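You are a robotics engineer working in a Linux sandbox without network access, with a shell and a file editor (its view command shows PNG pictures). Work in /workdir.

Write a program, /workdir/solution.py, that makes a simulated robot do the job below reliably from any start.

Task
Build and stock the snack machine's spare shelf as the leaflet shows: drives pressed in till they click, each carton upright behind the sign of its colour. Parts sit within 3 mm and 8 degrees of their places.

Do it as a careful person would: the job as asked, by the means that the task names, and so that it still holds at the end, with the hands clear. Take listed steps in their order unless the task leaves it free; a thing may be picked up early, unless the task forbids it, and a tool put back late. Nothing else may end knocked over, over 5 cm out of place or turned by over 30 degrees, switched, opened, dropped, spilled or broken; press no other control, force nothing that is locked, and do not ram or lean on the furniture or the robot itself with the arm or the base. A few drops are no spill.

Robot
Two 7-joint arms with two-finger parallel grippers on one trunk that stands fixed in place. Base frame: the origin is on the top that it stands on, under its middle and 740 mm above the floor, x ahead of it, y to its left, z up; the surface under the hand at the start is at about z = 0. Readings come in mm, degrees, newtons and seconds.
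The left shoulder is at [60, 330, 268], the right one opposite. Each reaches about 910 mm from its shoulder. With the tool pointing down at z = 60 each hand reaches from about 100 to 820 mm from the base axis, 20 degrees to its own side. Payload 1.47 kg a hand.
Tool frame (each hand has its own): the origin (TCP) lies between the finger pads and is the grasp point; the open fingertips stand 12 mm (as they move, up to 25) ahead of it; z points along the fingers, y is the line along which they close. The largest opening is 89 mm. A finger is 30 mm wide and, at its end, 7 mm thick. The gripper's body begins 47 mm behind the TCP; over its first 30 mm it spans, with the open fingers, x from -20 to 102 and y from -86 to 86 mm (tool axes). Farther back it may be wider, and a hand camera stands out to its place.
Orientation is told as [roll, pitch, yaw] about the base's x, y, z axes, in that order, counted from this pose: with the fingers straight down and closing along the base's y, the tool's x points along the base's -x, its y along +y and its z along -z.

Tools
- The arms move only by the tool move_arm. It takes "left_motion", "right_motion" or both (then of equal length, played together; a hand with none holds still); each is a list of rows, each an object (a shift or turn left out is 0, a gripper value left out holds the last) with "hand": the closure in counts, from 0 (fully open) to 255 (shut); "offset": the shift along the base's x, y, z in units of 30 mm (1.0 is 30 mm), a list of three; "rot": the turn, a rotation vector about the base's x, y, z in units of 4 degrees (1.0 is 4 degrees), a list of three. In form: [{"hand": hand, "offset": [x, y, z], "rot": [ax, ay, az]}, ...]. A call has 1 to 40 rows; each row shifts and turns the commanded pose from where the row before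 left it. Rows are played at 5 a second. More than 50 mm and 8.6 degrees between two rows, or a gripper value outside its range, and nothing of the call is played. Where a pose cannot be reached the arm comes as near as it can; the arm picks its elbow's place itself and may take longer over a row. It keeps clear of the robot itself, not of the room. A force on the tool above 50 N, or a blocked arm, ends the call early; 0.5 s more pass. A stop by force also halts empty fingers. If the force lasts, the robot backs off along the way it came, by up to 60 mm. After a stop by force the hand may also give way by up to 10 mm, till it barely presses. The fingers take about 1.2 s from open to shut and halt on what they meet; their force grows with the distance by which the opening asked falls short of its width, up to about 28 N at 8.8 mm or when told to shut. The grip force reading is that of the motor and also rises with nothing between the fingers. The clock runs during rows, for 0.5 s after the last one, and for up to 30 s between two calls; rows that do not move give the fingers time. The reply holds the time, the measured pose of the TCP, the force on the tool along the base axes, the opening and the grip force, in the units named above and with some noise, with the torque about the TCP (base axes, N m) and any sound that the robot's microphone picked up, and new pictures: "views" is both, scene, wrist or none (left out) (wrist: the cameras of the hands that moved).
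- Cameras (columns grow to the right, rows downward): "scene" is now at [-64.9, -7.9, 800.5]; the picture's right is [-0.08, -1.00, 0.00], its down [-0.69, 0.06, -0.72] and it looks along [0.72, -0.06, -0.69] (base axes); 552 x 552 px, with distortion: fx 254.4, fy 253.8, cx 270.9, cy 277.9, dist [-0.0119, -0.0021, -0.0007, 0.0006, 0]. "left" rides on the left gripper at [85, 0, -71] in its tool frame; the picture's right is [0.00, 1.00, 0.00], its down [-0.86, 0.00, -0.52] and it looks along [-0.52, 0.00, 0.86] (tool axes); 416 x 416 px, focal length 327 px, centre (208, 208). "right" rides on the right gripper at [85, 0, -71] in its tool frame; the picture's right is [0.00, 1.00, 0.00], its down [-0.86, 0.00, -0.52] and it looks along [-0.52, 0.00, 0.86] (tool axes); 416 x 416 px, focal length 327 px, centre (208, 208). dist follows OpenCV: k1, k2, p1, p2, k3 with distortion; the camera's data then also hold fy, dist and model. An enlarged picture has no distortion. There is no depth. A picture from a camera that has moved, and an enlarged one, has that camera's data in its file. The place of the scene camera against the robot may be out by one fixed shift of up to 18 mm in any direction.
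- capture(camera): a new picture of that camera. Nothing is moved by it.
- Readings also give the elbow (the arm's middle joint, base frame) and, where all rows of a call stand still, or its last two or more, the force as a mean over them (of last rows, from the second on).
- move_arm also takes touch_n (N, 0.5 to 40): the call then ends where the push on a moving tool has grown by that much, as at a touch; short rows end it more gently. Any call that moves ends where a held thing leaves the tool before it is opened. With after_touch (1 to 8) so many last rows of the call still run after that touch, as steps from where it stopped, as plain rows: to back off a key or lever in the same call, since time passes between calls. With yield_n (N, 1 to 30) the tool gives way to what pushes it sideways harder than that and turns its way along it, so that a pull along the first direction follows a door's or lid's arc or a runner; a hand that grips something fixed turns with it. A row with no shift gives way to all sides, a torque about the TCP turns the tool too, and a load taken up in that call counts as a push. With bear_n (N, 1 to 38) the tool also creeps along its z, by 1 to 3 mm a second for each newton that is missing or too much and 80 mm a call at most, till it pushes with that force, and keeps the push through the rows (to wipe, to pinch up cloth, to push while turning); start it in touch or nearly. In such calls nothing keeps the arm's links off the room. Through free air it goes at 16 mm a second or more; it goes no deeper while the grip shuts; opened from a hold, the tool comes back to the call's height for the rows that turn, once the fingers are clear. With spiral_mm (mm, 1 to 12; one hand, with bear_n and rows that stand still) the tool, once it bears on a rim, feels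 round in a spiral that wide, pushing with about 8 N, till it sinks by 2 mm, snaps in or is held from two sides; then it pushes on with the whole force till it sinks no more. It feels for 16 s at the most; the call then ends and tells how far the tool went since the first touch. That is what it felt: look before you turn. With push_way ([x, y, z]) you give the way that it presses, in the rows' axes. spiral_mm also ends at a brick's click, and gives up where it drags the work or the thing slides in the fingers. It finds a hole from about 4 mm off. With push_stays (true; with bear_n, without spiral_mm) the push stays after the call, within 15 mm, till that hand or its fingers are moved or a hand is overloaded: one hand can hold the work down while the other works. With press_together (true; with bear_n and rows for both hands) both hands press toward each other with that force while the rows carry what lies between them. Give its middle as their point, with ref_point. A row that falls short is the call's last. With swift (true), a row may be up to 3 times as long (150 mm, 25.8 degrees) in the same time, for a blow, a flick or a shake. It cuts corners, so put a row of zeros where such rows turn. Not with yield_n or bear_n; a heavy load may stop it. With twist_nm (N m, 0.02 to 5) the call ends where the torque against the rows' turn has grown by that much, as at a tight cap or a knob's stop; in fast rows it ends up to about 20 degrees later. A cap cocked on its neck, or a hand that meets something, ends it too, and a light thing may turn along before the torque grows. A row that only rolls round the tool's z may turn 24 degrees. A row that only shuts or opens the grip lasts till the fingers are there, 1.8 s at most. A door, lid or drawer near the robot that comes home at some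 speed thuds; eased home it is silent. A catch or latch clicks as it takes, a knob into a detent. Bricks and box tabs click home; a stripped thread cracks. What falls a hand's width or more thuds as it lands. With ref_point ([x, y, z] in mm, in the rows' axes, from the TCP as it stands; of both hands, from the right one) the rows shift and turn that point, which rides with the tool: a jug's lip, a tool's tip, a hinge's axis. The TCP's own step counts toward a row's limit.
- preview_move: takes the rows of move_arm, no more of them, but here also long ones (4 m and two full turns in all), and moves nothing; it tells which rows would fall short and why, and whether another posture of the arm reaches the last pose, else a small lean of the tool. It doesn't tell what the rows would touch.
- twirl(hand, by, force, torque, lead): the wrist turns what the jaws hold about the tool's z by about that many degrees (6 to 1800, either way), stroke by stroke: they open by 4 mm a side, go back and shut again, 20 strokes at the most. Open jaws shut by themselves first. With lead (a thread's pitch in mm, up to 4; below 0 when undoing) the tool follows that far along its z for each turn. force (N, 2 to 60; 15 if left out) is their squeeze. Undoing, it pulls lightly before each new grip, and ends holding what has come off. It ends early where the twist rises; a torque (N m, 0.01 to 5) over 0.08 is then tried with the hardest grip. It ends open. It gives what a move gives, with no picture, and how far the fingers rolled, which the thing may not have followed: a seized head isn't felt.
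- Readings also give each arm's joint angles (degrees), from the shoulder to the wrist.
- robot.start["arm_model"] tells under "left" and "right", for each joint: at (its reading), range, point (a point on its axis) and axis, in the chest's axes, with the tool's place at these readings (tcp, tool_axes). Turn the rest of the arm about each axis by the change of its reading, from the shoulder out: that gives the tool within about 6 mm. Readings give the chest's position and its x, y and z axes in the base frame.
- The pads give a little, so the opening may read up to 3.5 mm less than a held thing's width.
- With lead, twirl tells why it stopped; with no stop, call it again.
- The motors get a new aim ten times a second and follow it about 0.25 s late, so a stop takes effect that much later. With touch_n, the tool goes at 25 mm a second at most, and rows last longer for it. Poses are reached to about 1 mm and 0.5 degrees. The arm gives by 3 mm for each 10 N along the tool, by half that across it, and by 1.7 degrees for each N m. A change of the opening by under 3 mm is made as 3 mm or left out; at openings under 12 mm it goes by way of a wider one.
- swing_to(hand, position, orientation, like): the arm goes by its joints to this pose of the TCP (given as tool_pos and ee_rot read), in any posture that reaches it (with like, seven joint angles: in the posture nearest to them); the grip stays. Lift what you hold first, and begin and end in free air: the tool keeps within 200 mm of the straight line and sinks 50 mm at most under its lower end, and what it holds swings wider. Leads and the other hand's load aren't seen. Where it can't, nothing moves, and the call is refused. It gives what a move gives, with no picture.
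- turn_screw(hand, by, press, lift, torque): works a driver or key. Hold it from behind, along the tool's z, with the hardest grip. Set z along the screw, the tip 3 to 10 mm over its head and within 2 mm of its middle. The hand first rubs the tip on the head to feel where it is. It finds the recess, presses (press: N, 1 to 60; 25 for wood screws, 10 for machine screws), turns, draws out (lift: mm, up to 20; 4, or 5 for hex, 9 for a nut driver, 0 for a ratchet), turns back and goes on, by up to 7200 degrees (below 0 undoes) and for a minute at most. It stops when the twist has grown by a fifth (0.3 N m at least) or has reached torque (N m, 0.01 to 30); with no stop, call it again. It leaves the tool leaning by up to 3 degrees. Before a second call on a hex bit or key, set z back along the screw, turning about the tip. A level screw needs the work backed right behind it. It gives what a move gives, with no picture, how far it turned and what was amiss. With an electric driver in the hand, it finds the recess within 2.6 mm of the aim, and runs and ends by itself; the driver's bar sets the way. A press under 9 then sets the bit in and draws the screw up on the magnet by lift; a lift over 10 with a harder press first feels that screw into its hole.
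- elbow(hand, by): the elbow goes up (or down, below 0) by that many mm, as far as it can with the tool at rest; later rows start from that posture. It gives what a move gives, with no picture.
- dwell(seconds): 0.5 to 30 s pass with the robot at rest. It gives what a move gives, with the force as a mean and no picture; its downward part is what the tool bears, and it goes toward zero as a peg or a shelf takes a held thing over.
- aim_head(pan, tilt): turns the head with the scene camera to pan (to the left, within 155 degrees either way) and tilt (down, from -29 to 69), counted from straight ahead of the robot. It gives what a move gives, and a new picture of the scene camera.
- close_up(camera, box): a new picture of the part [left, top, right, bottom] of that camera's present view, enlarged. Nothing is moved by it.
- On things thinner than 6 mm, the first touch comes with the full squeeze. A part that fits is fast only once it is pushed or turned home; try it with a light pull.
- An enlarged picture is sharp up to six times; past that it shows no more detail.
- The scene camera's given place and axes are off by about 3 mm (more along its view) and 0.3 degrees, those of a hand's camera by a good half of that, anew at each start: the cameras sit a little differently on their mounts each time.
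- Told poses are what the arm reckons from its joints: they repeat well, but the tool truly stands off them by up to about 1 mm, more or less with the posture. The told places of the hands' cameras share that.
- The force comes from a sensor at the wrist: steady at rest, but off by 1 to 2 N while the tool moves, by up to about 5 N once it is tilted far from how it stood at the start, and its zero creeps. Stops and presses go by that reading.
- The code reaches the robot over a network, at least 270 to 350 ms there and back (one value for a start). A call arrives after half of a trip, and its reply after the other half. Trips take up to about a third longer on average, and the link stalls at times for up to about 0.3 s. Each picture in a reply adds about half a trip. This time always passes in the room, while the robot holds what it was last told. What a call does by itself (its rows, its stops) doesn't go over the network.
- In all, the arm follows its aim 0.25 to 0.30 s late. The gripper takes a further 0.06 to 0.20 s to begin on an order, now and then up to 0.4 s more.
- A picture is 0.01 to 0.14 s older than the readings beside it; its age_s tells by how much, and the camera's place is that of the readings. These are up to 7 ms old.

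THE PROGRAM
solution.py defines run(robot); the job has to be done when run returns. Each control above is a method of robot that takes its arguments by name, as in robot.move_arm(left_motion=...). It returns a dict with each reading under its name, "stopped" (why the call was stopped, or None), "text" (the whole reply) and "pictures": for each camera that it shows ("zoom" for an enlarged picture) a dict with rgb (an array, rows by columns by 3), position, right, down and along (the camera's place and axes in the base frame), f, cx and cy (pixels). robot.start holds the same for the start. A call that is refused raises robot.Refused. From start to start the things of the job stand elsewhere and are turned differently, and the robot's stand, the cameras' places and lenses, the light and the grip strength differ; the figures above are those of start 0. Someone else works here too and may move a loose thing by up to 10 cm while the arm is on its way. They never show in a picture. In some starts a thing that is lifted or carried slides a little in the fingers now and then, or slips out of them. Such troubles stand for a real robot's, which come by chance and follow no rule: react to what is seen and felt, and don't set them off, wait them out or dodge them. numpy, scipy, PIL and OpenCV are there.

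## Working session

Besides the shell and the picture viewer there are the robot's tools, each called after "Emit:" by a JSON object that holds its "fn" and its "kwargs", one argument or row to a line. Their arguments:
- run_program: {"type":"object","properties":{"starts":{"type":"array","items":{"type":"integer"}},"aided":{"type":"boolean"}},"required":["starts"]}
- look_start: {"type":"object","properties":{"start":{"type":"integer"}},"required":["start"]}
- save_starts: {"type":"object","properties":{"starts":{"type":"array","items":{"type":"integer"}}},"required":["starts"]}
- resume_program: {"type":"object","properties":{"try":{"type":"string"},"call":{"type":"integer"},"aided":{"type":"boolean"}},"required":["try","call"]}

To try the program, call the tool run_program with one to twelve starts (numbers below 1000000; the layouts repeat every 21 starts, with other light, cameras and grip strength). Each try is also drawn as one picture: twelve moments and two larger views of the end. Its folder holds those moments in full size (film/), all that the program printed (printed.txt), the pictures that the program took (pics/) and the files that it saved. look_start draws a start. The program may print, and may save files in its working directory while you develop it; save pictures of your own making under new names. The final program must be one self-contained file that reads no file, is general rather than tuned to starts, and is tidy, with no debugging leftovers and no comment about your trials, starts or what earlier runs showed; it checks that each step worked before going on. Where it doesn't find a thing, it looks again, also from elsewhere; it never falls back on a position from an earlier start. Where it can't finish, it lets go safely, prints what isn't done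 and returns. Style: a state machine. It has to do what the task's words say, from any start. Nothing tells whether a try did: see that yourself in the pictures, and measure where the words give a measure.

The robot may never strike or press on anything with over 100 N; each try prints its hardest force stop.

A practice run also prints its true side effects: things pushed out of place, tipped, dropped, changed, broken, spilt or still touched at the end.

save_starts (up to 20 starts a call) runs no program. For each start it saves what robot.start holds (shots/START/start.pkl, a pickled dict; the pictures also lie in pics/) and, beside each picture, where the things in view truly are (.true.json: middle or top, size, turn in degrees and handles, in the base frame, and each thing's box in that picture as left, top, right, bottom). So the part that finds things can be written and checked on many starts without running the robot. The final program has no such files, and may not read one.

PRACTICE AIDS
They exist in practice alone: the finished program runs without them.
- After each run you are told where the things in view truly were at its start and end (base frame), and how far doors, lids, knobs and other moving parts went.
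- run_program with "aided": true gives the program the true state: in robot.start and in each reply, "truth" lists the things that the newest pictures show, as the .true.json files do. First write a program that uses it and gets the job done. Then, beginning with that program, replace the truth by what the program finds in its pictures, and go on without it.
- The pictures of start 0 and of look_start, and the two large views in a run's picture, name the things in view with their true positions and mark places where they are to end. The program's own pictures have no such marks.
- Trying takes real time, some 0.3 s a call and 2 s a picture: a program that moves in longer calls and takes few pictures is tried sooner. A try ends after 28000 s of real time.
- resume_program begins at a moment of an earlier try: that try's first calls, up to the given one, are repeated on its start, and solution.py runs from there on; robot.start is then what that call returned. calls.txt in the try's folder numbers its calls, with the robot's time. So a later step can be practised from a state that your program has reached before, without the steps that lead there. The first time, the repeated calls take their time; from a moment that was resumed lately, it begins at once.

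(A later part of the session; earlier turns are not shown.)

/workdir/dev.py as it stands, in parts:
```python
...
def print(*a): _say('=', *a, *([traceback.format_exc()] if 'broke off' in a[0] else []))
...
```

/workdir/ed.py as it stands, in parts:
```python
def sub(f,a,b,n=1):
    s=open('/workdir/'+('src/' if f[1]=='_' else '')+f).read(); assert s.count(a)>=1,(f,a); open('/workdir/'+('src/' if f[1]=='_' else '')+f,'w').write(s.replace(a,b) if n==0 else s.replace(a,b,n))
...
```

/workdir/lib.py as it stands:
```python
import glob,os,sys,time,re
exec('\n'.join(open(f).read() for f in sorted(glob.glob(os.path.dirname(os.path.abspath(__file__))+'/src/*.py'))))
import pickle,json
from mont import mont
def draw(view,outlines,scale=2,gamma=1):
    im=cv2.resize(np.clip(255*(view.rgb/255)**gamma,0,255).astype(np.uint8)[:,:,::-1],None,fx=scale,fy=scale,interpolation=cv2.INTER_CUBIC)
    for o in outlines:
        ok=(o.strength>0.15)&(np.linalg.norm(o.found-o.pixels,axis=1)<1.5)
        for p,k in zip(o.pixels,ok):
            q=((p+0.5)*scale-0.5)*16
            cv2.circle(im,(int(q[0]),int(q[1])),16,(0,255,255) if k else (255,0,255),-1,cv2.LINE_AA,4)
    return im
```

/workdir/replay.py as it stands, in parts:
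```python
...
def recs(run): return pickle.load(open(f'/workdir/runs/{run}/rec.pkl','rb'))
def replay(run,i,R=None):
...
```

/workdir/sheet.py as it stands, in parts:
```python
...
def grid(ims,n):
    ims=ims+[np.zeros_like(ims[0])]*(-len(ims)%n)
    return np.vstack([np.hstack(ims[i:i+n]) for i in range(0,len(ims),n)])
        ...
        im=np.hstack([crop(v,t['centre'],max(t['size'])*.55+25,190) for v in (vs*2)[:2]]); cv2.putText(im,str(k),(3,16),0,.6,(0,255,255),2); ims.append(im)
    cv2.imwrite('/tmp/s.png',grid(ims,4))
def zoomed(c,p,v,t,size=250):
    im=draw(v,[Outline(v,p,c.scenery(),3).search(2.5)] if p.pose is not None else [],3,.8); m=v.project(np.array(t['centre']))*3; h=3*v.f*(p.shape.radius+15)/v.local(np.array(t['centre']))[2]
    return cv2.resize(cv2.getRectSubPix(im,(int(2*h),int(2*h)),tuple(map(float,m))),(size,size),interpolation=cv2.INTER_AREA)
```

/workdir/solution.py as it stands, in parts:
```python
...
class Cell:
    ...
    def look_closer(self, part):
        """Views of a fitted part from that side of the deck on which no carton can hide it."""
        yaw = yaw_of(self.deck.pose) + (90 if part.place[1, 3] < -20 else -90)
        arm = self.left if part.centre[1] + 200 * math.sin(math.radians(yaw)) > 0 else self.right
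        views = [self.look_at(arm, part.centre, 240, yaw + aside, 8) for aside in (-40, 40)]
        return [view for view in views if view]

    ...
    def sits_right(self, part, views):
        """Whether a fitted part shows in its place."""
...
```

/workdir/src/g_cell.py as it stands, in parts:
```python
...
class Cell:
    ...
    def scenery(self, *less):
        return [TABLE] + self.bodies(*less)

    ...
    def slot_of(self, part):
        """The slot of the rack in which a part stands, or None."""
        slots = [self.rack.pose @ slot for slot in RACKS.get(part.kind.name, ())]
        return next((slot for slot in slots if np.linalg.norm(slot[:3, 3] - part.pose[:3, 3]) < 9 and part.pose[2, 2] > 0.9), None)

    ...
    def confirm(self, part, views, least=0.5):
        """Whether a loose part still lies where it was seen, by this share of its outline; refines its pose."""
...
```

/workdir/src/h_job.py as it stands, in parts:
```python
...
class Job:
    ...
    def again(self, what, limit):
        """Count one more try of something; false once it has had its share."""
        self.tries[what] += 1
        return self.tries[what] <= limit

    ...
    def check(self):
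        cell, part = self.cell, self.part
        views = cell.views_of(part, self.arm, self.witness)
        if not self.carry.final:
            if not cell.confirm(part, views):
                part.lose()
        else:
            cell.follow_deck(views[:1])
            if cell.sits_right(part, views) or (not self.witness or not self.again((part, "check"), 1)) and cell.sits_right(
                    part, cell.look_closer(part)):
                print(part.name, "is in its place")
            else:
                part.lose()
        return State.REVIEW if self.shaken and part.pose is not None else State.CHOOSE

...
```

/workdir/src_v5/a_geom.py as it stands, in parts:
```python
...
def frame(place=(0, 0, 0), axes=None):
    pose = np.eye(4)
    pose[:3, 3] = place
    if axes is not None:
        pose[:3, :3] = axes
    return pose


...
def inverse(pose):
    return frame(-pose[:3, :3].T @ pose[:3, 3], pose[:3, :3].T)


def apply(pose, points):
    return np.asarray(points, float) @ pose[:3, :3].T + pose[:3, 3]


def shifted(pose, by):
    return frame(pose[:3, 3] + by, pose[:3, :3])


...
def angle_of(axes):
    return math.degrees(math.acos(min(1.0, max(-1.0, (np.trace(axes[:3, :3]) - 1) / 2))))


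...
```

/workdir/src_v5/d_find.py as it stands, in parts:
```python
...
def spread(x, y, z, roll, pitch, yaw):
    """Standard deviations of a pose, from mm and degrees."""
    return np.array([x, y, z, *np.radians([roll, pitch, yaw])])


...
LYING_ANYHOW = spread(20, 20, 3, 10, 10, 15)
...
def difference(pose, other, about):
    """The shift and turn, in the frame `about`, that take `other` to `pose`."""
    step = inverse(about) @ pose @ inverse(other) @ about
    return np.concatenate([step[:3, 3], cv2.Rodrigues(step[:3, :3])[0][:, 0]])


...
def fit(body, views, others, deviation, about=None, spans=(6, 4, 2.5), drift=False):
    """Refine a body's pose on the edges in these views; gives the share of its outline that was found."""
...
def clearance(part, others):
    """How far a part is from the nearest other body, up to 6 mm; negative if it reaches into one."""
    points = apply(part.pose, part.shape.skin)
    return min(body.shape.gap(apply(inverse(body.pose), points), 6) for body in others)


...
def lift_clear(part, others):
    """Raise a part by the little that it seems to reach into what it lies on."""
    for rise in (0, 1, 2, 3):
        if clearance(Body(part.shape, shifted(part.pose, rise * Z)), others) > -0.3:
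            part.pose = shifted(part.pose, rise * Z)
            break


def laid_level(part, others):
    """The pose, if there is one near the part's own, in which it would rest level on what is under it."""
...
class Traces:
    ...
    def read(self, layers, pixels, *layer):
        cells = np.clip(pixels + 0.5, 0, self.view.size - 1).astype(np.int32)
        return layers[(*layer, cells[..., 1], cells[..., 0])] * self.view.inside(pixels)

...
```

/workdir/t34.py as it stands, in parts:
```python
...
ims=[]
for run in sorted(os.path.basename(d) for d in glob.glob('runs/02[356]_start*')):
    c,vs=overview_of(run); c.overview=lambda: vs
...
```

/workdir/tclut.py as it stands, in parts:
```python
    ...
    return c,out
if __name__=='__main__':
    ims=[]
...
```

```bash
cd /workdir && cat > t37.py <<'EOF'
from sheet import *
run='026_start96'; R=recs(run); ims=[]
for i in (39,47,48,61):
    c,p,vs,r=replay(run,i,R); t=dict(centre=p.centre); p0=p.pose
    ims+=[zoomed(c,p,v,t) for v in vs]
    s=fit(p,vs,c.scenery(p),LYING_ANYHOW,spans=(7,5,3,2),drift=True); print(i,s,p.centre,difference(p.pose,p0,frame(p.centre))*(1,1,1,57,57,57))
    ims+=[zoomed(c,p,v,t) for v in vs]
    p.pose=p0; s=fit(p,vs,c.scenery(p),spread(20,20,.5,.01,.01,10),spans=(5,3,2),drift=True); print('  level',s,p.centre)
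    p.pose=p0; print('  ',c.confirm(p,vs),p.centre)
cv2.imwrite('/tmp/s.png',grid(ims,4))
EOF
python t37.py; sed -n 1,95p src/d_find.py
```

```text
39 0.689922480620155 [549.6 306.6  23.4] [ 2.3  1.8 -4.6  0.6 -0.3  0.1]
  level 0.7652173913043478 [547.2 304.7  27.8]
   True [549.6 306.6  23.4]
47 0.6641221374045801 [542.7 302.3  23.8] [ 2.7  2.2 -4.2  0.2  0.4  0.2]
  level 0.7695652173913043 [540.1 300.2  27.8]
   True [542.7 302.3  23.8]
48 0.9597701149425287 [540.1 300.2  24.7] [-2.6 -2.2  0.6  2.8 -2.3  0.6]
  level 0.7974683544303798 [542.5 302.   23.9]
   True [540.1 300.2  24.7]
61 0.9806949806949807 [538.  -33.6  33.9] [ 0.6  0.4  0.9  0.7  0.9 -0.2]
  level 0.9459459459459459 [537.9 -33.6  33.2]
   True [538.  -33.6  33.9]

# ---------------------------------------------------------------- finding and fitting

def spread(x, y, z, roll, pitch, yaw):
    """Standard deviations of a pose, from mm and degrees."""
    return np.array([x, y, z, *np.radians([roll, pitch, yaw])])


LYING_FLAT = spread(20, 20, 0.02, 0.005, 0.005, 10)
LYING_ANYHOW = spread(20, 20, 3, 10, 10, 15)
IN_SLOT = spread(1.5, 1.5, 2, 3, 3, 1)
IN_FINGERS = spread(4, 0.4, 4, 0.5, 5, 0.5)
ON_MOUNT = spread(2.5, 2.5, 4, 0.4, 0.4, 0.4)
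ON_HEAD = spread(15, 15, 15, 0.4, 0.4, 0.4)
VIEW_DRIFT = spread(0.8, 0.8, 0.8, 0.01, 0.01, 0.01)
ATTITUDES = Rotation.random(5000, 0).as_matrix()


def difference(pose, other, about):
    """The shift and turn, in the frame `about`, that take `other` to `pose`."""
    step = inverse(about) @ pose @ inverse(other) @ about
    return np.concatenate([step[:3, 3], cv2.Rodrigues(step[:3, :3])[0][:, 0]])


def adjust(unknowns, outlines, scale):
    """Move bodies and camera mounts so that the outlines meet the edges that were found for them.

    Each unknown is (body or camera, the pose it is expected at, frame of its spread, its spread).
    """
    size = 6 * len(unknowns)
    for _ in range(5):
        matrix, vector = np.zeros((size, size)), np.zeros(size)
        for body, outline in outlines:
            misses = outline.misses(body.pose)
            slopes = np.zeros((len(misses), size))
            for index, (thing, _, about, _) in enumerate(unknowns):
                if thing is body:
                    slopes[:, 6 * index:6 * index + 6] = outline.slopes(body.pose, about)
                elif thing is outline.view.camera:
                    slopes[:, 6 * index:6 * index + 6] = -outline.slopes(body.pose, outline.view.told)
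            weights = outline.weights(misses, scale) / max(1.0, len(misses) / 60)
            weighted = slopes.T * weights
            matrix += weighted @ slopes
            vector += weighted @ misses
        for index, (thing, expected, about, deviation) in enumerate(unknowns):
            rows = np.arange(6 * index, 6 * index + 6)
            matrix[rows, rows] += deviation ** -2
            vector[rows] += difference(thing.mount if isinstance(thing, Camera) else thing.pose, expected, about) / deviation ** 2
        for step, (thing, _, about, _) in zip(-np.linalg.solve(matrix, vector).reshape(-1, 6), unknowns):
            if isinstance(thing, Camera):
                thing.mount = nudged(about, step) @ thing.mount
            else:
                thing.pose = nudged(about, step) @ inverse(about) @ thing.pose


def drifting(views):
    """Copies of views that may each be a little off, and the unknowns for that."""
    views = [copy.copy(view) for view in views]
    for view in views:
        view.camera = copy.copy(view.camera)
    return views, [(view.camera, view.camera.mount, np.eye(4), VIEW_DRIFT) for view in views]


def fit(body, views, others, deviation, about=None, spans=(6, 4, 2.5), drift=False):
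    """Refine a body's pose on the edges in these views; gives the share of its outline that was found."""
    views, unknowns = drifting(views) if drift else (views, [])
    unknowns.append((body, body.pose, frame(body.centre) if about is None else about, deviation))
    spacing = 6 if body.shape.radius > 140 else 3
    for span in spans:
        outlines = [Outline(view, body, others, spacing).search(span) for view in views]
        adjust(unknowns, [(body, outline) for outline in outlines], span / 2.5)
    found = np.concatenate([outline.agreement(body.pose) for outline in outlines])
    return float(found.sum()) / max(len(found), 20)


def calibrate(camera, deviation, views, deck, deck_deviation, others, tools=()):
    """Fit a camera's mount and the deck together; for a hand camera, its open fingertips help."""
    unknowns = [(deck, deck.pose, frame(deck.centre), deck_deviation), (camera, camera.mount, np.eye(4), deviation)]
    fingers = [(Body(FINGERTIPS, tool), view) for tool, view in zip(tools, views)]
    for span, finger_span in ((6, 0), (4, 0), (3, 7), (2.5, 4), (2, 2)):
        outlines = [(deck, Outline(view, deck, others, 6).search(span)) for view in views]
        outlines += [(body, Outline(view, body, [], 3).search(finger_span)) for body, view in fingers if finger_span]
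        adjust(unknowns, outlines, max(span, finger_span) / 2.5)
    return float(np.concatenate([outline.agreement(body.pose) for body, outline in outlines]).mean())


def spins(first, last, step):
    return [turn(Z, yaw) for yaw in np.arange(first, last, step)]


def resting(shape, axes, x, y, level):
    """The pose of a shape that lies with these axes on this level, its middle over (x, y)."""
    middle = axes @ shape.centre
    return frame((x - middle[0], y - middle[1], level - (shape.vertices @ axes[2]).min()), axes)
```

View /tmp/s.png

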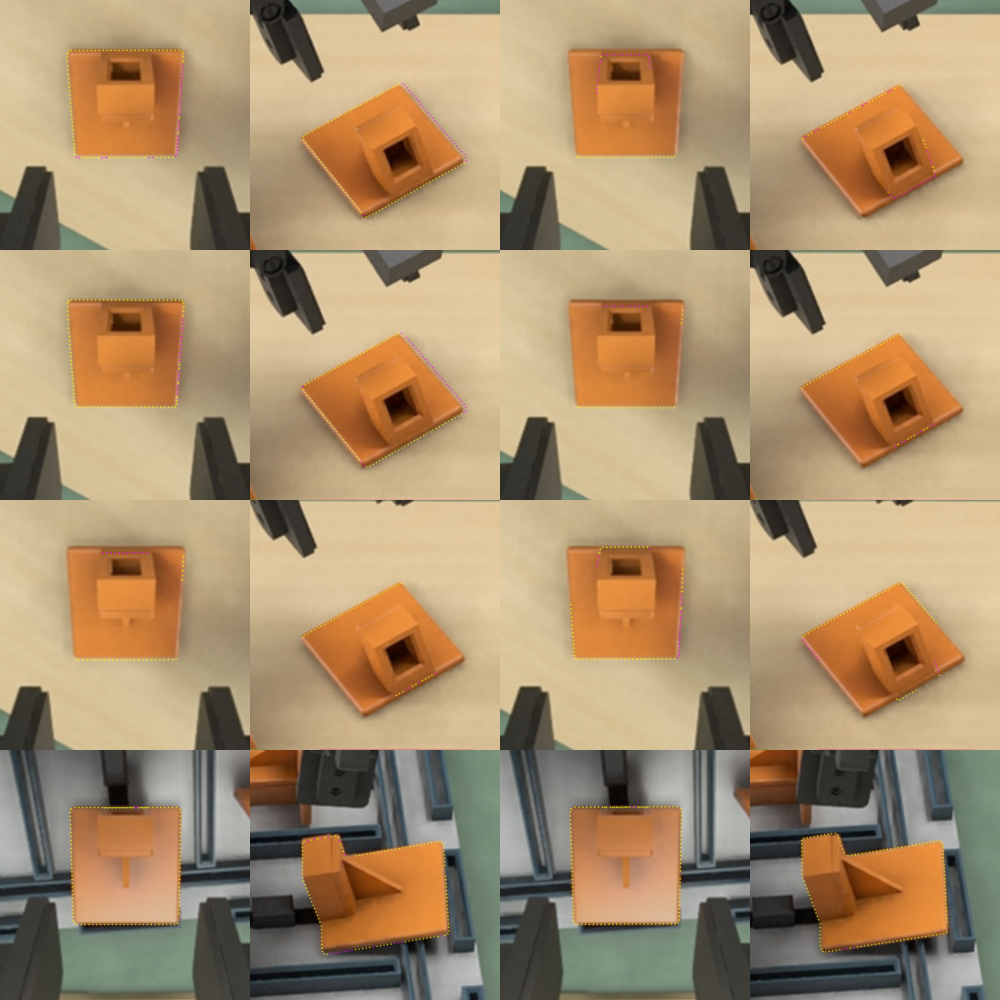

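```bash
cd /workdir && cat > t38.py <<'EOF'
from replay import *
import multiprocessing as mp
old_settle=settle
def new_settle(part, views, others):
    share = fit(part, views, others, LYING_ANYHOW, spans=(7, 5, 3, 2), drift=True)
    free, level = part.pose, laid_level(part, others)
    if level is not None:
        sunk = clearance(part, others) < -2.5
        part.pose = level
        level_share = fit(part, views, others, spread(20, 20, 0.5, 0.01, 0.01, 10), spans=(7, 4, 2) if sunk else (3, 2), drift=True)
        if level_share > share - (0.2 if part.kind.thin or sunk else 0.08 if angle_of(inverse(free) @ level) < 6 else 0.02):
            part.pose = shifted(part.pose, Z * (apply(level, part.shape.centre) - part.centre))
            return level_share
        part.pose = free
    lift_clear(part, others)
    return share
def work(run):
    R=recs(run); out=[]
    for i,r in enumerate(R):
        if r['name']!='confirm' or r['part'] is None: continue
        c,p,vs,_=replay(run,i,R)
        if c.slot_of(p) is not None: continue
        ts=[t for t in r['truth'] if p.kind.name in t['name'] and (p.colour in t['name'] or len(p.kind.shapes)==1) and np.linalg.norm(p.centre-t['centre'])<15]
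        if not ts: continue
        p0=p.pose; fit(p,vs,c.scenery(p),LYING_ANYHOW,spans=(7,5,3,2),drift=True)
        if clearance(p,c.scenery(p))>=-2.5 or laid_level(p,c.scenery(p)) is None: out.append(None); continue
        res=[]
        for f in (old_settle,new_settle):
            p.pose=p0; s=f(p,vs,c.scenery(p)); res.append((round(s,2),np.round(p.centre-ts[-1]['centre'],1).tolist(),round(angle_of(inverse(p0)@p.pose))))
        out.append((run,i,p.name,ts[-1]['tilt'],*res))
    return out
if __name__=='__main__':
    runs=sorted(os.path.basename(d) for d in glob.glob('runs/02[356]_start*'))
    with mp.Pool(2) as P: A=sum(P.map(work,runs,1),[])
    print(len(A))
    for a in A:
        if a: print(*a)
EOF
OMP_NUM_THREADS=1 timeout 560 python t38.py
```

```text
559
023_start63 29 drive 0 (0.94, [0.5, 0.5, -0.5], 1) (0.94, [0.5, 0.5, -0.5], 1)
023_start64 14 drive 0 (1.0, [-0.3, 1.2, -0.5], 2) (1.0, [-0.3, 1.2, -0.5], 1)
023_start64 48 red carton 0 (0.72, [-1.4, 0.1, -0.5], 1) (0.64, [-1.0, 0.6, -0.5], 0)
023_start65 51 pusher 90 (0.98, [1.5, 1.5, -3.1], 1) (0.9, [0.0, 0.8, 0.0], 0)
023_start65 52 pusher 90 (0.93, [0.1, 0.9, 0.0], 1) (0.87, [1.5, -0.1, 0.0], 1)
023_start65 146 red sign 90 (0.9, [-0.5, 0.6, -0.5], 7) (0.91, [-0.5, 0.5, -0.5], 7)
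023_start65 162 blue sign 90 (1.0, [0.8, -0.5, -0.5], 6) (1.0, [0.7, -0.4, -0.5], 6)
023_start65 176 green carton 0 (0.99, [-0.5, 0.5, -0.5], 0) (0.98, [-0.5, 0.5, -0.5], 0)
023_start66 16 drive 0 (0.96, [1.9, -0.1, -3.7], 1) (0.95, [0.4, -0.2, -0.5], 0)
023_start67 12 drive 90 (0.78, [0.1, 1.1, 0.0], 0) (0.79, [0.1, 1.1, 0.0], 0)
023_start67 14 pusher 0 (0.91, [0.1, 1.0, 0.1], 3) (0.91, [-0.0, 0.8, 0.1], 4)
023_start67 15 pusher 0 (0.94, [0.3, 0.7, 0.1], 1) (0.92, [0.3, 0.7, 0.1], 1)
023_start67 21 pusher 0 (0.93, [0.2, 1.0, 0.1], 0) (0.97, [0.3, 0.7, 0.1], 0)
023_start67 44 pusher 0 (0.94, [-0.3, 0.5, 0.1], 1) (0.84, [0.4, -0.3, 0.1], 1)
023_start67 45 pusher 0 (0.93, [0.4, 0.5, 0.1], 0) (0.92, [0.4, 0.6, 0.1], 0)
023_start67 153 red carton 0 (0.82, [0.0, 0.7, -0.5], 2) (0.88, [-0.1, 0.3, -0.5], 1)
023_start71 30 pusher 0 (0.94, [-0.9, -0.7, 0.1], 1) (0.91, [-0.8, -1.3, 0.1], 0)
023_start71 50 pusher 0 (0.81, [-0.1, -0.3, 0.1], 2) (0.79, [0.0, -0.5, 0.1], 2)
023_start72 64 pusher 0 (0.99, [-2.3, 1.3, 0.8], 1) (0.93, [-0.5, 1.7, 0.1], 0)
023_start72 215 green carton 0 (0.9, [-0.8, 0.8, -0.5], 0) (0.9, [-0.8, 0.8, -0.5], 0)
023_start78 17 drive 0 (0.95, [-0.5, -0.1, -0.5], 0) (0.95, [-0.5, -0.1, -0.5], 0)
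023_start78 26 pusher 0 (0.94, [-0.7, 0.3, -2.9], 2) (0.79, [-0.4, 0.0, 0.1], 3)
023_start78 27 pusher 0 (0.8, [4.2, 1.2, 2.7], 7) (0.65, [3.2, 0.9, 0.1], 4)
023_start78 40 pusher 0 (0.86, [-2.2, -1.2, -1.9], 7) (0.78, [-1.0, 0.3, 0.1], 1)
023_start78 49 pusher 0 (0.83, [-1.0, -0.5, 0.1], 7) (0.83, [-0.9, -0.5, 0.1], 7)
023_start78 52 red carton 0 (0.9, [-0.9, -0.2, -0.5], 1) (0.89, [-0.9, -0.2, -0.5], 1)
023_start78 53 pusher 0 (0.73, [-1.5, 0.3, 0.1], 0) (0.74, [-1.4, 0.1, 0.1], 1)
023_start78 134 blue carton 0 (0.94, [-0.2, 0.7, -0.1], 2) (0.87, [-0.9, -0.9, -0.5], 1)
023_start78 180 green carton 0 (0.85, [-0.6, 1.0, -0.5], 2) (0.85, [-0.6, 1.0, -0.5], 2)
025_start86 52 pusher 90 (0.69, [-0.2, 0.9, 0.0], 5) (0.65, [0.5, 0.8, 0.0], 5)
025_start86 149 green carton 0 (0.99, [-1.1, 0.0, -0.5], 0) (0.99, [-1.0, -0.0, -0.5], 0)
025_start99 23 pusher 0 (0.92, [0.2, 0.8, 0.1], 0) (0.91, [0.2, 0.8, 0.1], 0)
025_start99 30 pusher 0 (0.85, [0.3, 0.9, 0.1], 0) (0.85, [0.2, 0.9, 0.1], 0)
026_start107 135 green carton 0 (0.8, [0.0, 0.9, -0.5], 0) (0.83, [0.1, 1.2, -0.5], 1)
026_start91 12 drive 0 (0.9, [-0.4, 0.2, -0.5], 1) (0.9, [-0.4, 0.2, -0.5], 1)
026_start91 16 pusher 0 (1.0, [0.3, 0.1, 0.1], 1) (1.0, [0.2, 0.1, 0.1], 1)
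026_start91 158 green sign 90 (1.0, [0.0, 0.1, -0.5], 0) (0.9, [-0.2, -0.4, -0.5], 0)
026_start94 16 pusher 0 (0.94, [0.0, 0.6, 0.1], 0) (0.94, [0.0, 0.6, 0.1], 0)
026_start94 17 red carton 0 (0.76, [-0.5, 0.5, -0.5], 0) (0.75, [-0.5, 0.5, -0.5], 0)
026_start94 119 divider 90 (0.86, [1.0, 0.2, -0.5], 0) (0.83, [1.1, 0.1, -0.5], 0)
026_start94 124 divider 90 (0.57, [0.5, 0.1, -0.5], 0) (0.63, [0.5, -0.5, -0.5], 0)
026_start94 220 divider 0 (0.9, [-0.3, -0.5, 0.4], 1) (0.9, [-0.3, -0.5, 0.4], 1)
026_start94 344 divider 90 (0.99, [-0.5, 1.3, 1.5], 3) (1.0, [-1.7, 0.6, -0.5], 0)
026_start94 391 divider 90 (1.0, [-1.4, -1.4, 1.7], 3) (1.0, [-1.4, -1.4, 1.7], 3)
026_start94 408 divider 90 (0.51, [-0.7, -13.1, -0.5], 6) (0.51, [-0.7, -13.1, -0.5], 6)
026_start94 452 divider 90 (0.48, [-1.2, -15.8, -0.5], 0) (0.48, [-1.1, -15.8, -0.5], 0)
026_start95 52 drive 90 (0.84, [-0.6, 1.3, 0.0], 0) (0.82, [-0.6, 1.3, 0.0], 0)
026_start95 65 drive 0 (1.0, [-3.6, -0.3, -3.5], 11) (0.87, [-1.2, 1.0, -0.5], 1)
026_start96 37 pusher 0 (0.86, [-0.2, 0.8, 0.1], 0) (0.84, [-0.2, 0.8, 0.1], 0)
026_start96 39 pusher 90 (0.69, [2.6, 1.6, -4.6], 1) (0.76, [0.2, -0.3, 0.0], 0)
026_start96 47 pusher 90 (0.66, [2.7, 2.3, -4.2], 0) (0.77, [0.1, 0.2, 0.0], 0)
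026_start96 48 pusher 90 (0.96, [0.1, 0.2, -3.3], 4) (0.77, [0.3, 0.1, 0.0], 0)
026_start98 26 pusher 0 (0.99, [-0.9, 0.1, 0.1], 1) (0.98, [-0.8, 0.1, 0.1], 1)
026_start98 27 pusher 0 (0.95, [-0.2, 0.8, 0.1], 1) (0.95, [-0.2, 0.8, 0.1], 1)
026_start98 78 divider 90 (0.86, [-1.3, 1.0, -0.5], 0) (0.86, [-1.3, 1.0, -0.5], 0)
026_start98 95 divider 90 (0.98, [-0.6, -0.4, -0.5], 0) (0.98, [-0.8, -0.5, -0.5], 0)
```

```bash
cd /workdir && python - <<'EOF'
from ed import *
sub('d_find.py','''        part.pose = level
        level_share = fit(part, views, others, spread(20, 20, 0.5, 0.01, 0.01, 10), spans=(3, 2), drift=True)
        if level_share > share - (0.2 if part.kind.thin else''','''        sunk, part.pose = clearance(part, others) < -2.5, level
        level_share = fit(part, views, others, LYING_LEVEL, spans=(7, 4, 2) if sunk else (3, 2), drift=True)
        if level_share > share - (0.2 if part.kind.thin or sunk else''')
sub('d_find.py','''LYING_ANYHOW = ''','''LYING_LEVEL = spread(20, 20, 0.5, 0.01, 0.01, 10)
LYING_ANYHOW = ''')
sub('h_job.py','''            if cell.sits_right(part, views) or (not self.witness or not self.again((part, "check"), 1)) and cell.sits_right(
                    part, cell.look_closer(part)):
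                print''','''            right = cell.sits_right(part, views)
            if not right and not (self.witness and self.again((part, "witnessed wrong"), 1)):
                right = cell.sits_right(part, cell.look_closer(part))
            if right:
                print''')
EOF
grep -n "IN_SLOT" src/*.py; ./mk.sh dev.py; python -c "import ast;ast.parse(open('solution.py').read())"
```

```text
src/d_find.py:12:IN_SLOT = spread(1.5, 1.5, 2, 3, 3, 1)
src/d_find.py:408:    guesses = [(slot @ frame(axes=turn(X, lean)), IN_SLOT, 0.45) for slot in slots for lean in (0, 6, -6)]
```

Emit:
{"fn": "run_program", "kwargs": {
  "starts": [100,101,102,103,105,106,115,116],
  "aided": true
}}

```text
start 100: the program ran to its end; ended at 1515 s after 676 calls; force stops 0; side effects: none; picture: runs/028_start100/film.png
truly, at the start (base frame, mm): snack shelf deck middle [495.0, -71.0, 10.0], turned 85.0 degrees; lane divider middle [420.0, -465.0, 32.0], turned 90.0 degrees; lane divider middle [420.0, -405.0, 32.0], turned 90.0 degrees; lane divider middle [420.0, -345.0, 32.0], turned 90.0 degrees; lane divider middle [420.0, -285.0, 32.0], turned 90.0 degrees; front guard middle [540.0, -375.0, 25.0], turned 90.0 degrees; blue lane sign middle [600.0, -290.0, 22.0], turned 90.0 degrees; red lane sign middle [600.0, -460.0, 22.0], turned 90.0 degrees; green lane sign middle [600.0, -375.0, 22.0], turned 90.0 degrees; orange snack pusher middle [505.0, 150.0, 39.0], turned 90.0 degrees; blue snack carton middle [395.0, 320.0, 56.0], turned 90.0 degrees; orange snack pusher middle [505.0, 235.0, 39.0], turned 90.0 degrees; red snack carton middle [411.0, 147.0, 56.0], turned -160.0 degrees; orange snack pusher middle [475.0, 312.0, 39.0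], turned -108.0 degrees; green snack carton middle [395.0, 235.0, 56.0], turned 90.0 degrees; lane drive middle [590.0, 150.0, 28.0], turned 90.0 degrees
truly, at the end (base frame, mm): snack shelf deck middle [495.0, -71.0, 10.0], turned 85.0 degrees; lane divider middle [472.0, -196.0, 31.0], turned 85.0 degrees; lane divider middle [478.0, -112.0, 31.0], turned 85.0 degrees; lane divider middle [486.0, -27.0, 31.0], turned -95.0 degrees; lane divider middle [493.0, 58.0, 31.0], turned -95.0 degrees; front guard middle [558.0, -76.0, 24.0], turned 85.0 degrees; blue lane sign middle [576.0, -163.0, 21.0], turned -96.0 degrees; red lane sign middle [583.0, -78.0, 21.0], turned 84.0 degrees; green lane sign middle [600.0, -375.0, 22.0], turned 90.0 degrees; orange snack pusher middle [498.0, -71.0, 38.0], turned 86.0 degrees; blue snack carton middle [395.0, 320.0, 56.0], turned 90.0 degrees; orange snack pusher middle [505.0, 13.0, 38.0], turned 85.0 degrees; red snack carton middle [410.0, 147.0, 56.0], turned -159.0 degrees; orange snack pusher middle [491.0, -156.0, 38.0], turned 85.0 degrees; green snack carton middle [395.0, 235.0, 56.0], turned 90.0 degrees; lane drive middle [432.0, -65.0, 27.0], turned 85.0 degrees
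[1508 #675] = not done: green sign is not in its place; red carton is not in its place; green carton is not in its place; blue carton is not in its place {'GRASP': 22, 'LOST': 9, 'SEARCH': 9} [ 7.3 68.7] [73.7 69.7] 20

start 101: the program ran to its end; ended at 1495 s after 719 calls; force stops 0; side effects: none; picture: runs/028_start101/film.png
truly, at the start (base frame, mm): snack shelf deck middle [453.0, -64.0, 10.0], turned 90.0 degrees; lane divider middle [420.0, -465.0, 32.0], turned 90.0 degrees; lane divider middle [420.0, -405.0, 32.0], turned 90.0 degrees; lane divider middle [420.0, -345.0, 32.0], turned 90.0 degrees; lane divider middle [420.0, -285.0, 32.0], turned 90.0 degrees; front guard middle [540.0, -375.0, 25.0], turned 90.0 degrees; blue lane sign middle [600.0, -290.0, 22.0], turned 90.0 degrees; red lane sign middle [600.0, -460.0, 22.0], turned 90.0 degrees; green lane sign middle [600.0, -375.0, 22.0], turned 90.0 degrees; orange snack pusher middle [643.0, 43.0, 31.0], turned -131.0 degrees; blue snack carton middle [402.0, 310.0, 56.0], turned -13.0 degrees; orange snack pusher middle [464.0, 236.0, 39.0], turned 92.0 degrees; red snack carton middle [395.0, 150.0, 56.0], turned 90.0 degrees; orange snack pusher middle [497.0, 348.0, 39.0], turned 94.0 degrees; green snack carton middle [395.0, 235.0, 56.0], turned 90.0 degrees; lane drive middle [606.0, 137.0, 23.0], turned 152.0 degrees
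truly, at the end (base frame, mm): 
[1490 #716] = the shelf is built and stocked {'GRASP': 24, 'LOST': 6, 'SEARCH': 7, 'NUDGE': 1} [63.2 70.1] [ 0.9 59.3] 40

start 102: the program ran to its end; ended at 1072 s after 506 calls; force stops 0; side effects: none; picture: runs/028_start102/film.png
truly, at the start (base frame, mm): snack shelf deck middle [506.0, -93.0, 10.0], turned -7.0 degrees; lane divider middle [420.0, -465.0, 32.0], turned 90.0 degrees; lane divider middle [420.0, -405.0, 32.0], turned 90.0 degrees; lane divider middle [420.0, -345.0, 32.0], turned 90.0 degrees; lane divider middle [420.0, -285.0, 32.0], turned 90.0 degrees; front guard middle [540.0, -375.0, 25.0], turned 90.0 degrees; blue lane sign middle [600.0, -290.0, 22.0], turned 90.0 degrees; red lane sign middle [600.0, -460.0, 22.0], turned 90.0 degrees; green lane sign middle [600.0, -375.0, 22.0], turned 90.0 degrees; orange snack pusher middle [657.0, 185.0, 35.0], turned 46.0 degrees; blue snack carton middle [393.0, 293.0, 56.0], turned 88.0 degrees; orange snack pusher middle [477.0, 231.0, 39.0], turned 151.0 degrees; red snack carton middle [388.0, 123.0, 56.0], turned 88.0 degrees; orange snack pusher middle [495.0, 324.0, 39.0], turned 93.0 degrees; green snack carton middle [390.0, 208.0, 56.0], turned 88.0 degrees; lane drive middle [583.0, 117.0, 28.0], turned 88.0 degrees
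truly, at the end (base frame, mm): snack shelf deck middle [506.0, -93.0, 10.0], turned -7.0 degrees; lane divider middle [465.0, -75.0, 31.0], turned 173.0 degrees; lane divider middle [550.0, -85.0, 31.0], turned 173.0 degrees; lane divider middle [381.0, -65.0, 31.0], turned 173.0 degrees; lane divider middle [635.0, -94.0, 31.0], turned 173.0 degrees; front guard middle [499.0, -155.0, 24.0], turned -7.0 degrees; blue lane sign middle [411.0, -171.0, 21.0], turned -6.0 degrees; red lane sign middle [497.0, -180.0, 21.0], turned -6.0 degrees; green lane sign middle [580.0, -190.0, 21.0], turned -6.0 degrees; orange snack pusher middle [591.0, -105.0, 38.0], turned -6.0 degrees; blue snack carton middle [418.0, -123.0, 55.0], turned -6.0 degrees; orange snack pusher middle [506.0, -95.0, 38.0], turned -6.0 degrees; red snack carton middle [500.0, -132.0, 55.0], turned 173.0 degrees; orange snack pusher middle [422.0, -86.0, 38.0], turned -6.0 degrees; green snack carton middle [587.0, -141.0, 55.0], turned 174.0 degrees; lane drive middle [598.0, -39.0, 27.0], turned -7.0 degrees
[1065 #505] = the shelf is built and stocked {'GRASP': 18, 'LOST': 2, 'SEARCH': 2} [18.  75.1] [ 2.1 61.1] 12

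start 103: the program ran to its end; ended at 1591 s after 724 calls; force stops 0; side effects: none; picture: runs/028_start103/film.png
truly, at the start (base frame, mm): snack shelf deck middle [471.0, -99.0, 10.0], turned 12.0 degrees; lane divider middle [420.0, -465.0, 32.0], turned 90.0 degrees; lane divider middle [420.0, -405.0, 32.0], turned 90.0 degrees; lane divider middle [420.0, -345.0, 32.0], turned 90.0 degrees; lane divider middle [420.0, -285.0, 32.0], turned 90.0 degrees; front guard middle [540.0, -375.0, 25.0], turned 90.0 degrees; blue lane sign middle [600.0, -290.0, 22.0], turned 90.0 degrees; red lane sign middle [600.0, -460.0, 22.0], turned 90.0 degrees; green lane sign middle [600.0, -375.0, 22.0], turned 90.0 degrees; orange snack pusher middle [601.0, 68.0, 31.0], turned -89.0 degrees; blue snack carton middle [398.0, 333.0, 56.0], turned -102.0 degrees; orange snack pusher middle [505.0, 235.0, 39.0], turned 90.0 degrees; red snack carton middle [395.0, 150.0, 56.0], turned 90.0 degrees; orange snack pusher middle [644.0, 280.0, 39.0], turned -91.0 degrees; green snack carton middle [395.0, 235.0, 56.0], turned 90.0 degrees; lane drive middle [592.0, 165.0, 23.0], turned -34.0 degrees
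truly, at the end (base frame, mm): snack shelf deck middle [471.0, -99.0, 10.0], turned 12.0 degrees; lane divider middle [344.0, -113.0, 31.0], turned 12.0 degrees; lane divider middle [510.0, -78.0, 31.0], turned 12.0 degrees; lane divider middle [593.0, -59.0, 31.0], turned 12.0 degrees; lane divider middle [424.0, -96.0, 31.0], turned 12.0 degrees; front guard middle [485.0, -160.0, 24.0], turned -168.0 degrees; blue lane sign middle [407.0, -204.0, 21.0], turned 12.0 degrees; red lane sign middle [490.0, -185.0, 21.0], turned 12.0 degrees; green lane sign middle [573.0, -167.0, 21.0], turned -168.0 degrees; orange snack pusher middle [472.0, -102.0, 38.0], turned 12.0 degrees; blue snack carton middle [395.0, -156.0, 55.0], turned -167.0 degrees; orange snack pusher middle [389.0, -120.0, 38.0], turned 12.0 degrees; red snack carton middle [478.0, -138.0, 55.0], turned -167.0 degrees; orange snack pusher middle [555.0, -84.0, 38.0], turned 12.0 degrees; green snack carton middle [562.0, -120.0, 55.0], turned -167.0 degrees; lane drive middle [458.0, -37.0, 27.0], turned -168.0 degrees
[1584 #723] = the shelf is built and stocked {'GRASP': 26, 'LOST': 8, 'SEARCH': 8} [68.1 97.8] [ 2.6 60.6] 33

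start 105: the program ran to its end; ended at 2370 s after 999 calls; force stops 0; side effects: none; picture: runs/028_start105/film.png
truly, at the start (base frame, mm): snack shelf deck middle [459.0, -68.0, 10.0], turned -103.0 degrees; lane divider middle [420.0, -465.0, 32.0], turned 90.0 degrees; lane divider middle [420.0, -405.0, 32.0], turned 90.0 degrees; lane divider middle [420.0, -345.0, 32.0], turned 90.0 degrees; lane divider middle [420.0, -285.0, 32.0], turned 90.0 degrees; front guard middle [540.0, -375.0, 25.0], turned 90.0 degrees; blue lane sign middle [600.0, -290.0, 22.0], turned 90.0 degrees; red lane sign middle [600.0, -460.0, 22.0], turned 90.0 degrees; green lane sign middle [600.0, -375.0, 22.0], turned 90.0 degrees; orange snack pusher middle [658.0, 204.0, 36.0], turned 26.0 degrees; blue snack carton middle [395.0, 320.0, 56.0], turned 90.0 degrees; orange snack pusher middle [467.0, 249.0, 39.0], turned 143.0 degrees; red snack carton middle [395.0, 150.0, 56.0], turned 90.0 degrees; orange snack pusher middle [466.0, 368.0, 39.0], turned -83.0 degrees; green snack carton middle [395.0, 235.0, 56.0], turned 90.0 degrees; lane drive middle [609.0, 138.0, 23.0], turned -154.0 degrees
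truly, at the end (base frame, mm): snack shelf deck middle [459.0, -68.0, 10.0], turned -103.0 degrees; lane divider middle [443.0, -195.0, 31.0], turned 77.0 degrees; lane divider middle [482.0, -30.0, 31.0], turned -103.0 degrees; lane divider middle [463.0, -113.0, 31.0], turned -103.0 degrees; lane divider middle [501.0, 53.0, 31.0], turned -103.0 degrees; front guard middle [400.0, -54.0, 24.0], turned 77.0 degrees; blue lane sign middle [394.0, 34.0, 21.0], turned -103.0 degrees; red lane sign middle [373.0, -49.0, 21.0], turned 76.0 degrees; green lane sign middle [354.0, -131.0, 21.0], turned -104.0 degrees; orange snack pusher middle [476.0, 15.0, 38.0], turned -103.0 degrees; blue snack carton middle [438.0, 24.0, 55.0], turned -103.0 degrees; orange snack pusher middle [457.0, -68.0, 38.0], turned -103.0 degrees; red snack carton middle [420.0, -59.0, 55.0], turned -103.0 degrees; green snack carton middle [401.0, -142.0, 55.0], turned -103.0 degrees; lane drive middle [502.0, -165.0, 27.0], turned 77.0 degrees; lane drive middle [521.0, -83.0, 27.0], turned -103.0 degrees
[2357 #996] = not done: guard is not in its place {'GRASP': 29, 'LOST': 7, 'SEARCH': 14} [60.8 72.7] [-2.  54.4] 50

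start 106: the program ran to its end; ended at 273 s after 124 calls; force stops 0; side effects: lanes motor2 is still touched; picture: runs/028_start106/film.png
truly, at the start (base frame, mm): snack shelf deck middle [502.0, 7.0, 10.0], turned 9.0 degrees; lane divider middle [420.0, -365.0, 32.0], turned 90.0 degrees; lane divider middle [420.0, -305.0, 32.0], turned 90.0 degrees; lane divider middle [420.0, -245.0, 32.0], turned 90.0 degrees; lane divider middle [420.0, -185.0, 32.0], turned 90.0 degrees; front guard middle [540.0, -275.0, 25.0], turned 90.0 degrees; blue lane sign middle [600.0, -190.0, 22.0], turned 90.0 degrees; red lane sign middle [600.0, -360.0, 22.0], turned 90.0 degrees; green lane sign middle [600.0, -275.0, 22.0], turned 90.0 degrees; orange snack pusher middle [460.0, 248.0, 39.0], turned -115.0 degrees; blue snack carton middle [395.0, 420.0, 56.0], turned 90.0 degrees; orange snack pusher middle [504.0, 335.0, 39.0], turned 90.0 degrees; red snack carton middle [395.0, 250.0, 56.0], turned 90.0 degrees; orange snack pusher middle [506.0, 421.0, 39.0], turned -53.0 degrees; green snack carton middle [395.0, 335.0, 56.0], turned 90.0 degrees; lane drive middle [590.0, 250.0, 28.0], turned 90.0 degrees
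truly, at the end (base frame, mm): snack shelf deck middle [502.0, 7.0, 10.0], turned 9.0 degrees; lane divider middle [420.0, -365.0, 32.0], turned 90.0 degrees; lane divider middle [420.0, -305.0, 32.0], turned 90.0 degrees; lane divider middle [420.0, -245.0, 32.0], turned 90.0 degrees; lane divider middle [420.0, -185.0, 32.0], turned 90.0 degrees; front guard middle [540.0, -275.0, 25.0], turned 90.0 degrees; blue lane sign middle [600.0, -190.0, 22.0], turned 90.0 degrees; red lane sign middle [600.0, -360.0, 22.0], turned 90.0 degrees; green lane sign middle [600.0, -275.0, 22.0], turned 90.0 degrees; orange snack pusher middle [460.0, 248.0, 39.0], turned -115.0 degrees; blue snack carton middle [395.0, 420.0, 56.0], turned 90.0 degrees; orange snack pusher middle [504.0, 335.0, 39.0], turned 90.0 degrees; red snack carton middle [395.0, 250.0, 56.0], turned 90.0 degrees; orange snack pusher middle [506.0, 421.0, 39.0], turned -53.0 degrees; green snack carton middle [395.0, 335.0, 56.0], turned 90.0 degrees; lane drive middle [577.0, 83.0, 27.0], turned -172.0 degrees
[272 #121] = FINISH broke off: Refused('it found no way there; nothing moved') Traceback (most recent call last):
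  File "solution.py", line 2219, in step
    return getattr(self, state.name.lower())()
           ~~~~~~~~~~~~~~~~~~~~~~~~~~~~~~~~~^^
  File "solution.py", line 2621, in finish
    self.cell.park(arm)
    ~~~~~~~~~~~~~~^^^^^
  File "solution.py", line 1851, in park
    self.travel(arm, arm.rest)
    ~~~~~~~~~~~^^^^^^^^^^^^^^^
  File "solution.py", line 1843, in travel
    arm.swing(self.aloft(arm, end), goal)
    ~~~~~~~~~^^^^^^^^^^^^^^^^^^^^^^^^^^^^
  File "solution.py", line 1374, in swing
    self.cell.call("swing_to", hand=self.side, position=(pose[:3, 3] + rise).tolist(),
    ~~~~~~~~~~~~~~^^^^^^^^^^^^^^^^^^^^^^^^^^^^^^^^^^^^^^^^^^^^^^^^^^^^^^^^^^^^^^^^^^^^
                   orientation=orientation.tolist(), like=angles.tolist())
                   ^^^^^^^^^^^^^^^^^^^^^^^^^^^^^^^^^^^^^^^^^^^^^^^^^^^^^^^
  File "solution.py", line 2638, in _c
    r = _call(self, name, **k); _n[0] += 1; _n[1] += len(r.get('pictures') or {})
  File "solution.py", line 1787, in call
    reply = getattr(self.robot, name)(**arguments)
           ~~~~~~~~~~~~^^
Refused: it found no way there; nothing moved
 {'GRASP': 4, 'LET_GO': 1} [-12.2  39.2] [75.5 76.9] 6

start 115: the program ran to its end; ended at 1555 s after 681 calls; force stops 0; side effects: none; picture: runs/028_start115/film.png
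truly, at the start (base frame, mm): snack shelf deck middle [458.0, 25.0, 10.0], turned 94.0 degrees; lane divider middle [420.0, -365.0, 32.0], turned 90.0 degrees; lane divider middle [420.0, -305.0, 32.0], turned 90.0 degrees; lane divider middle [420.0, -245.0, 32.0], turned 90.0 degrees; lane divider middle [420.0, -185.0, 32.0], turned 90.0 degrees; front guard middle [540.0, -275.0, 25.0], turned 90.0 degrees; blue lane sign middle [600.0, -190.0, 22.0], turned 90.0 degrees; red lane sign middle [600.0, -360.0, 22.0], turned 90.0 degrees; green lane sign middle [600.0, -275.0, 22.0], turned 90.0 degrees; orange snack pusher middle [519.0, 218.0, 39.0], turned 16.0 degrees; blue snack carton middle [395.0, 420.0, 56.0], turned 90.0 degrees; orange snack pusher middle [505.0, 335.0, 39.0], turned 90.0 degrees; red snack carton middle [395.0, 250.0, 56.0], turned 90.0 degrees; orange snack pusher middle [505.0, 420.0, 39.0], turned 90.0 degrees; green snack carton middle [395.0, 335.0, 56.0], turned 90.0 degrees; lane drive middle [590.0, 250.0, 28.0], turned 90.0 degrees
truly, at the end (base frame, mm): snack shelf deck middle [458.0, 25.0, 10.0], turned 94.0 degrees; lane divider middle [455.0, -103.0, 31.0], turned -86.0 degrees; lane divider middle [436.0, 152.0, 31.0], turned -86.0 degrees; lane divider middle [448.0, -18.0, 31.0], turned 94.0 degrees; lane divider middle [443.0, 67.0, 31.0], turned 94.0 degrees; front guard middle [521.0, 30.0, 24.0], turned -86.0 degrees; blue lane sign middle [552.0, -54.0, 21.0], turned -86.0 degrees; red lane sign middle [545.0, 32.0, 21.0], turned -86.0 degrees; green lane sign middle [565.0, 143.0, 5.0], turned 117.0 degrees; orange snack pusher middle [467.0, -59.0, 38.0], turned 94.0 degrees; blue snack carton middle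 [395.0, 420.0, 56.0], turned 90.0 degrees; orange snack pusher middle [461.0, 26.0, 38.0], turned 94.0 degrees; red snack carton middle [395.0, 250.0, 56.0], turned 90.0 degrees; orange snack pusher middle [455.0, 110.0, 38.0], turned 94.0 degrees; green snack carton middle [395.0, 335.0, 56.0], turned 90.0 degrees; lane drive middle [400.0, -64.0, 27.0], turned 94.0 degrees
[1548 #680] = not done: green sign is not in its place; red carton is not in its place; green carton is not in its place; blue carton is not in its place {'GRASP': 23, 'LOST': 9, 'SEARCH': 11} [ 1.8 59.7] [72.1 76.3] 28

start 116: the program ran to its end; ended at 1931 s after 826 calls; force stops 0; side effects: none; picture: runs/028_start116/film.png
truly, at the start (base frame, mm): snack shelf deck middle [532.0, -21.0, 10.0], turned -86.0 degrees; lane divider middle [420.0, -415.0, 32.0], turned 90.0 degrees; lane divider middle [420.0, -355.0, 32.0], turned 90.0 degrees; lane divider middle [420.0, -295.0, 32.0], turned 90.0 degrees; lane divider middle [420.0, -235.0, 32.0], turned 90.0 degrees; front guard middle [540.0, -325.0, 25.0], turned 90.0 degrees; blue lane sign middle [600.0, -240.0, 22.0], turned 90.0 degrees; red lane sign middle [600.0, -410.0, 22.0], turned 90.0 degrees; green lane sign middle [600.0, -325.0, 22.0], turned 90.0 degrees; orange snack pusher middle [536.0, 213.0, 39.0], turned 87.0 degrees; blue snack carton middle [409.0, 385.0, 56.0], turned 1.0 degrees; orange snack pusher middle [505.0, 285.0, 39.0], turned 90.0 degrees; red snack carton middle [395.0, 200.0, 56.0], turned 90.0 degrees; orange snack pusher middle [445.0, 310.0, 39.0], turned 87.0 degrees; green snack carton middle [395.0, 285.0, 56.0], turned 90.0 degrees; lane drive middle [592.0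, 217.0, 23.0], turned -177.0 degrees
truly, at the end (base frame, mm): snack shelf deck middle [532.0, -21.0, 10.0], turned -86.0 degrees; lane divider middle [536.0, 104.0, 31.0], turned -86.0 degrees; lane divider middle [542.0, 22.0, 31.0], turned 94.0 degrees; lane divider middle [548.0, -63.0, 31.0], turned 94.0 degrees; lane divider middle [555.0, -147.0, 31.0], turned 94.0 degrees; front guard middle [469.0, -26.0, 24.0], turned -86.0 degrees; blue lane sign middle [438.0, 57.0, 21.0], turned 94.0 degrees; red lane sign middle [444.0, -28.0, 21.0], turned 94.0 degrees; green lane sign middle [451.0, -112.0, 21.0], turned -85.0 degrees; orange snack pusher middle [536.0, -106.0, 38.0], turned -86.0 degrees; blue snack carton middle [485.0, 60.0, 55.0], turned 94.0 degrees; orange snack pusher middle [530.0, -22.0, 38.0], turned -86.0 degrees; red snack carton middle [492.0, -25.0, 55.0], turned 94.0 degrees; orange snack pusher middle [523.0, 63.0, 38.0], turned -86.0 degrees; green snack carton middle [498.0, -110.0, 55.0], turned -86.0 degrees; lane drive middle [602.0, -101.0, 27.0], turned -86.0 degrees
[1921 #825] = the shelf is built and stocked {'GRASP': 30, 'SEARCH': 9, 'LOST': 7} [68.2 66.1] [ 8.2 67.7] 25
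```

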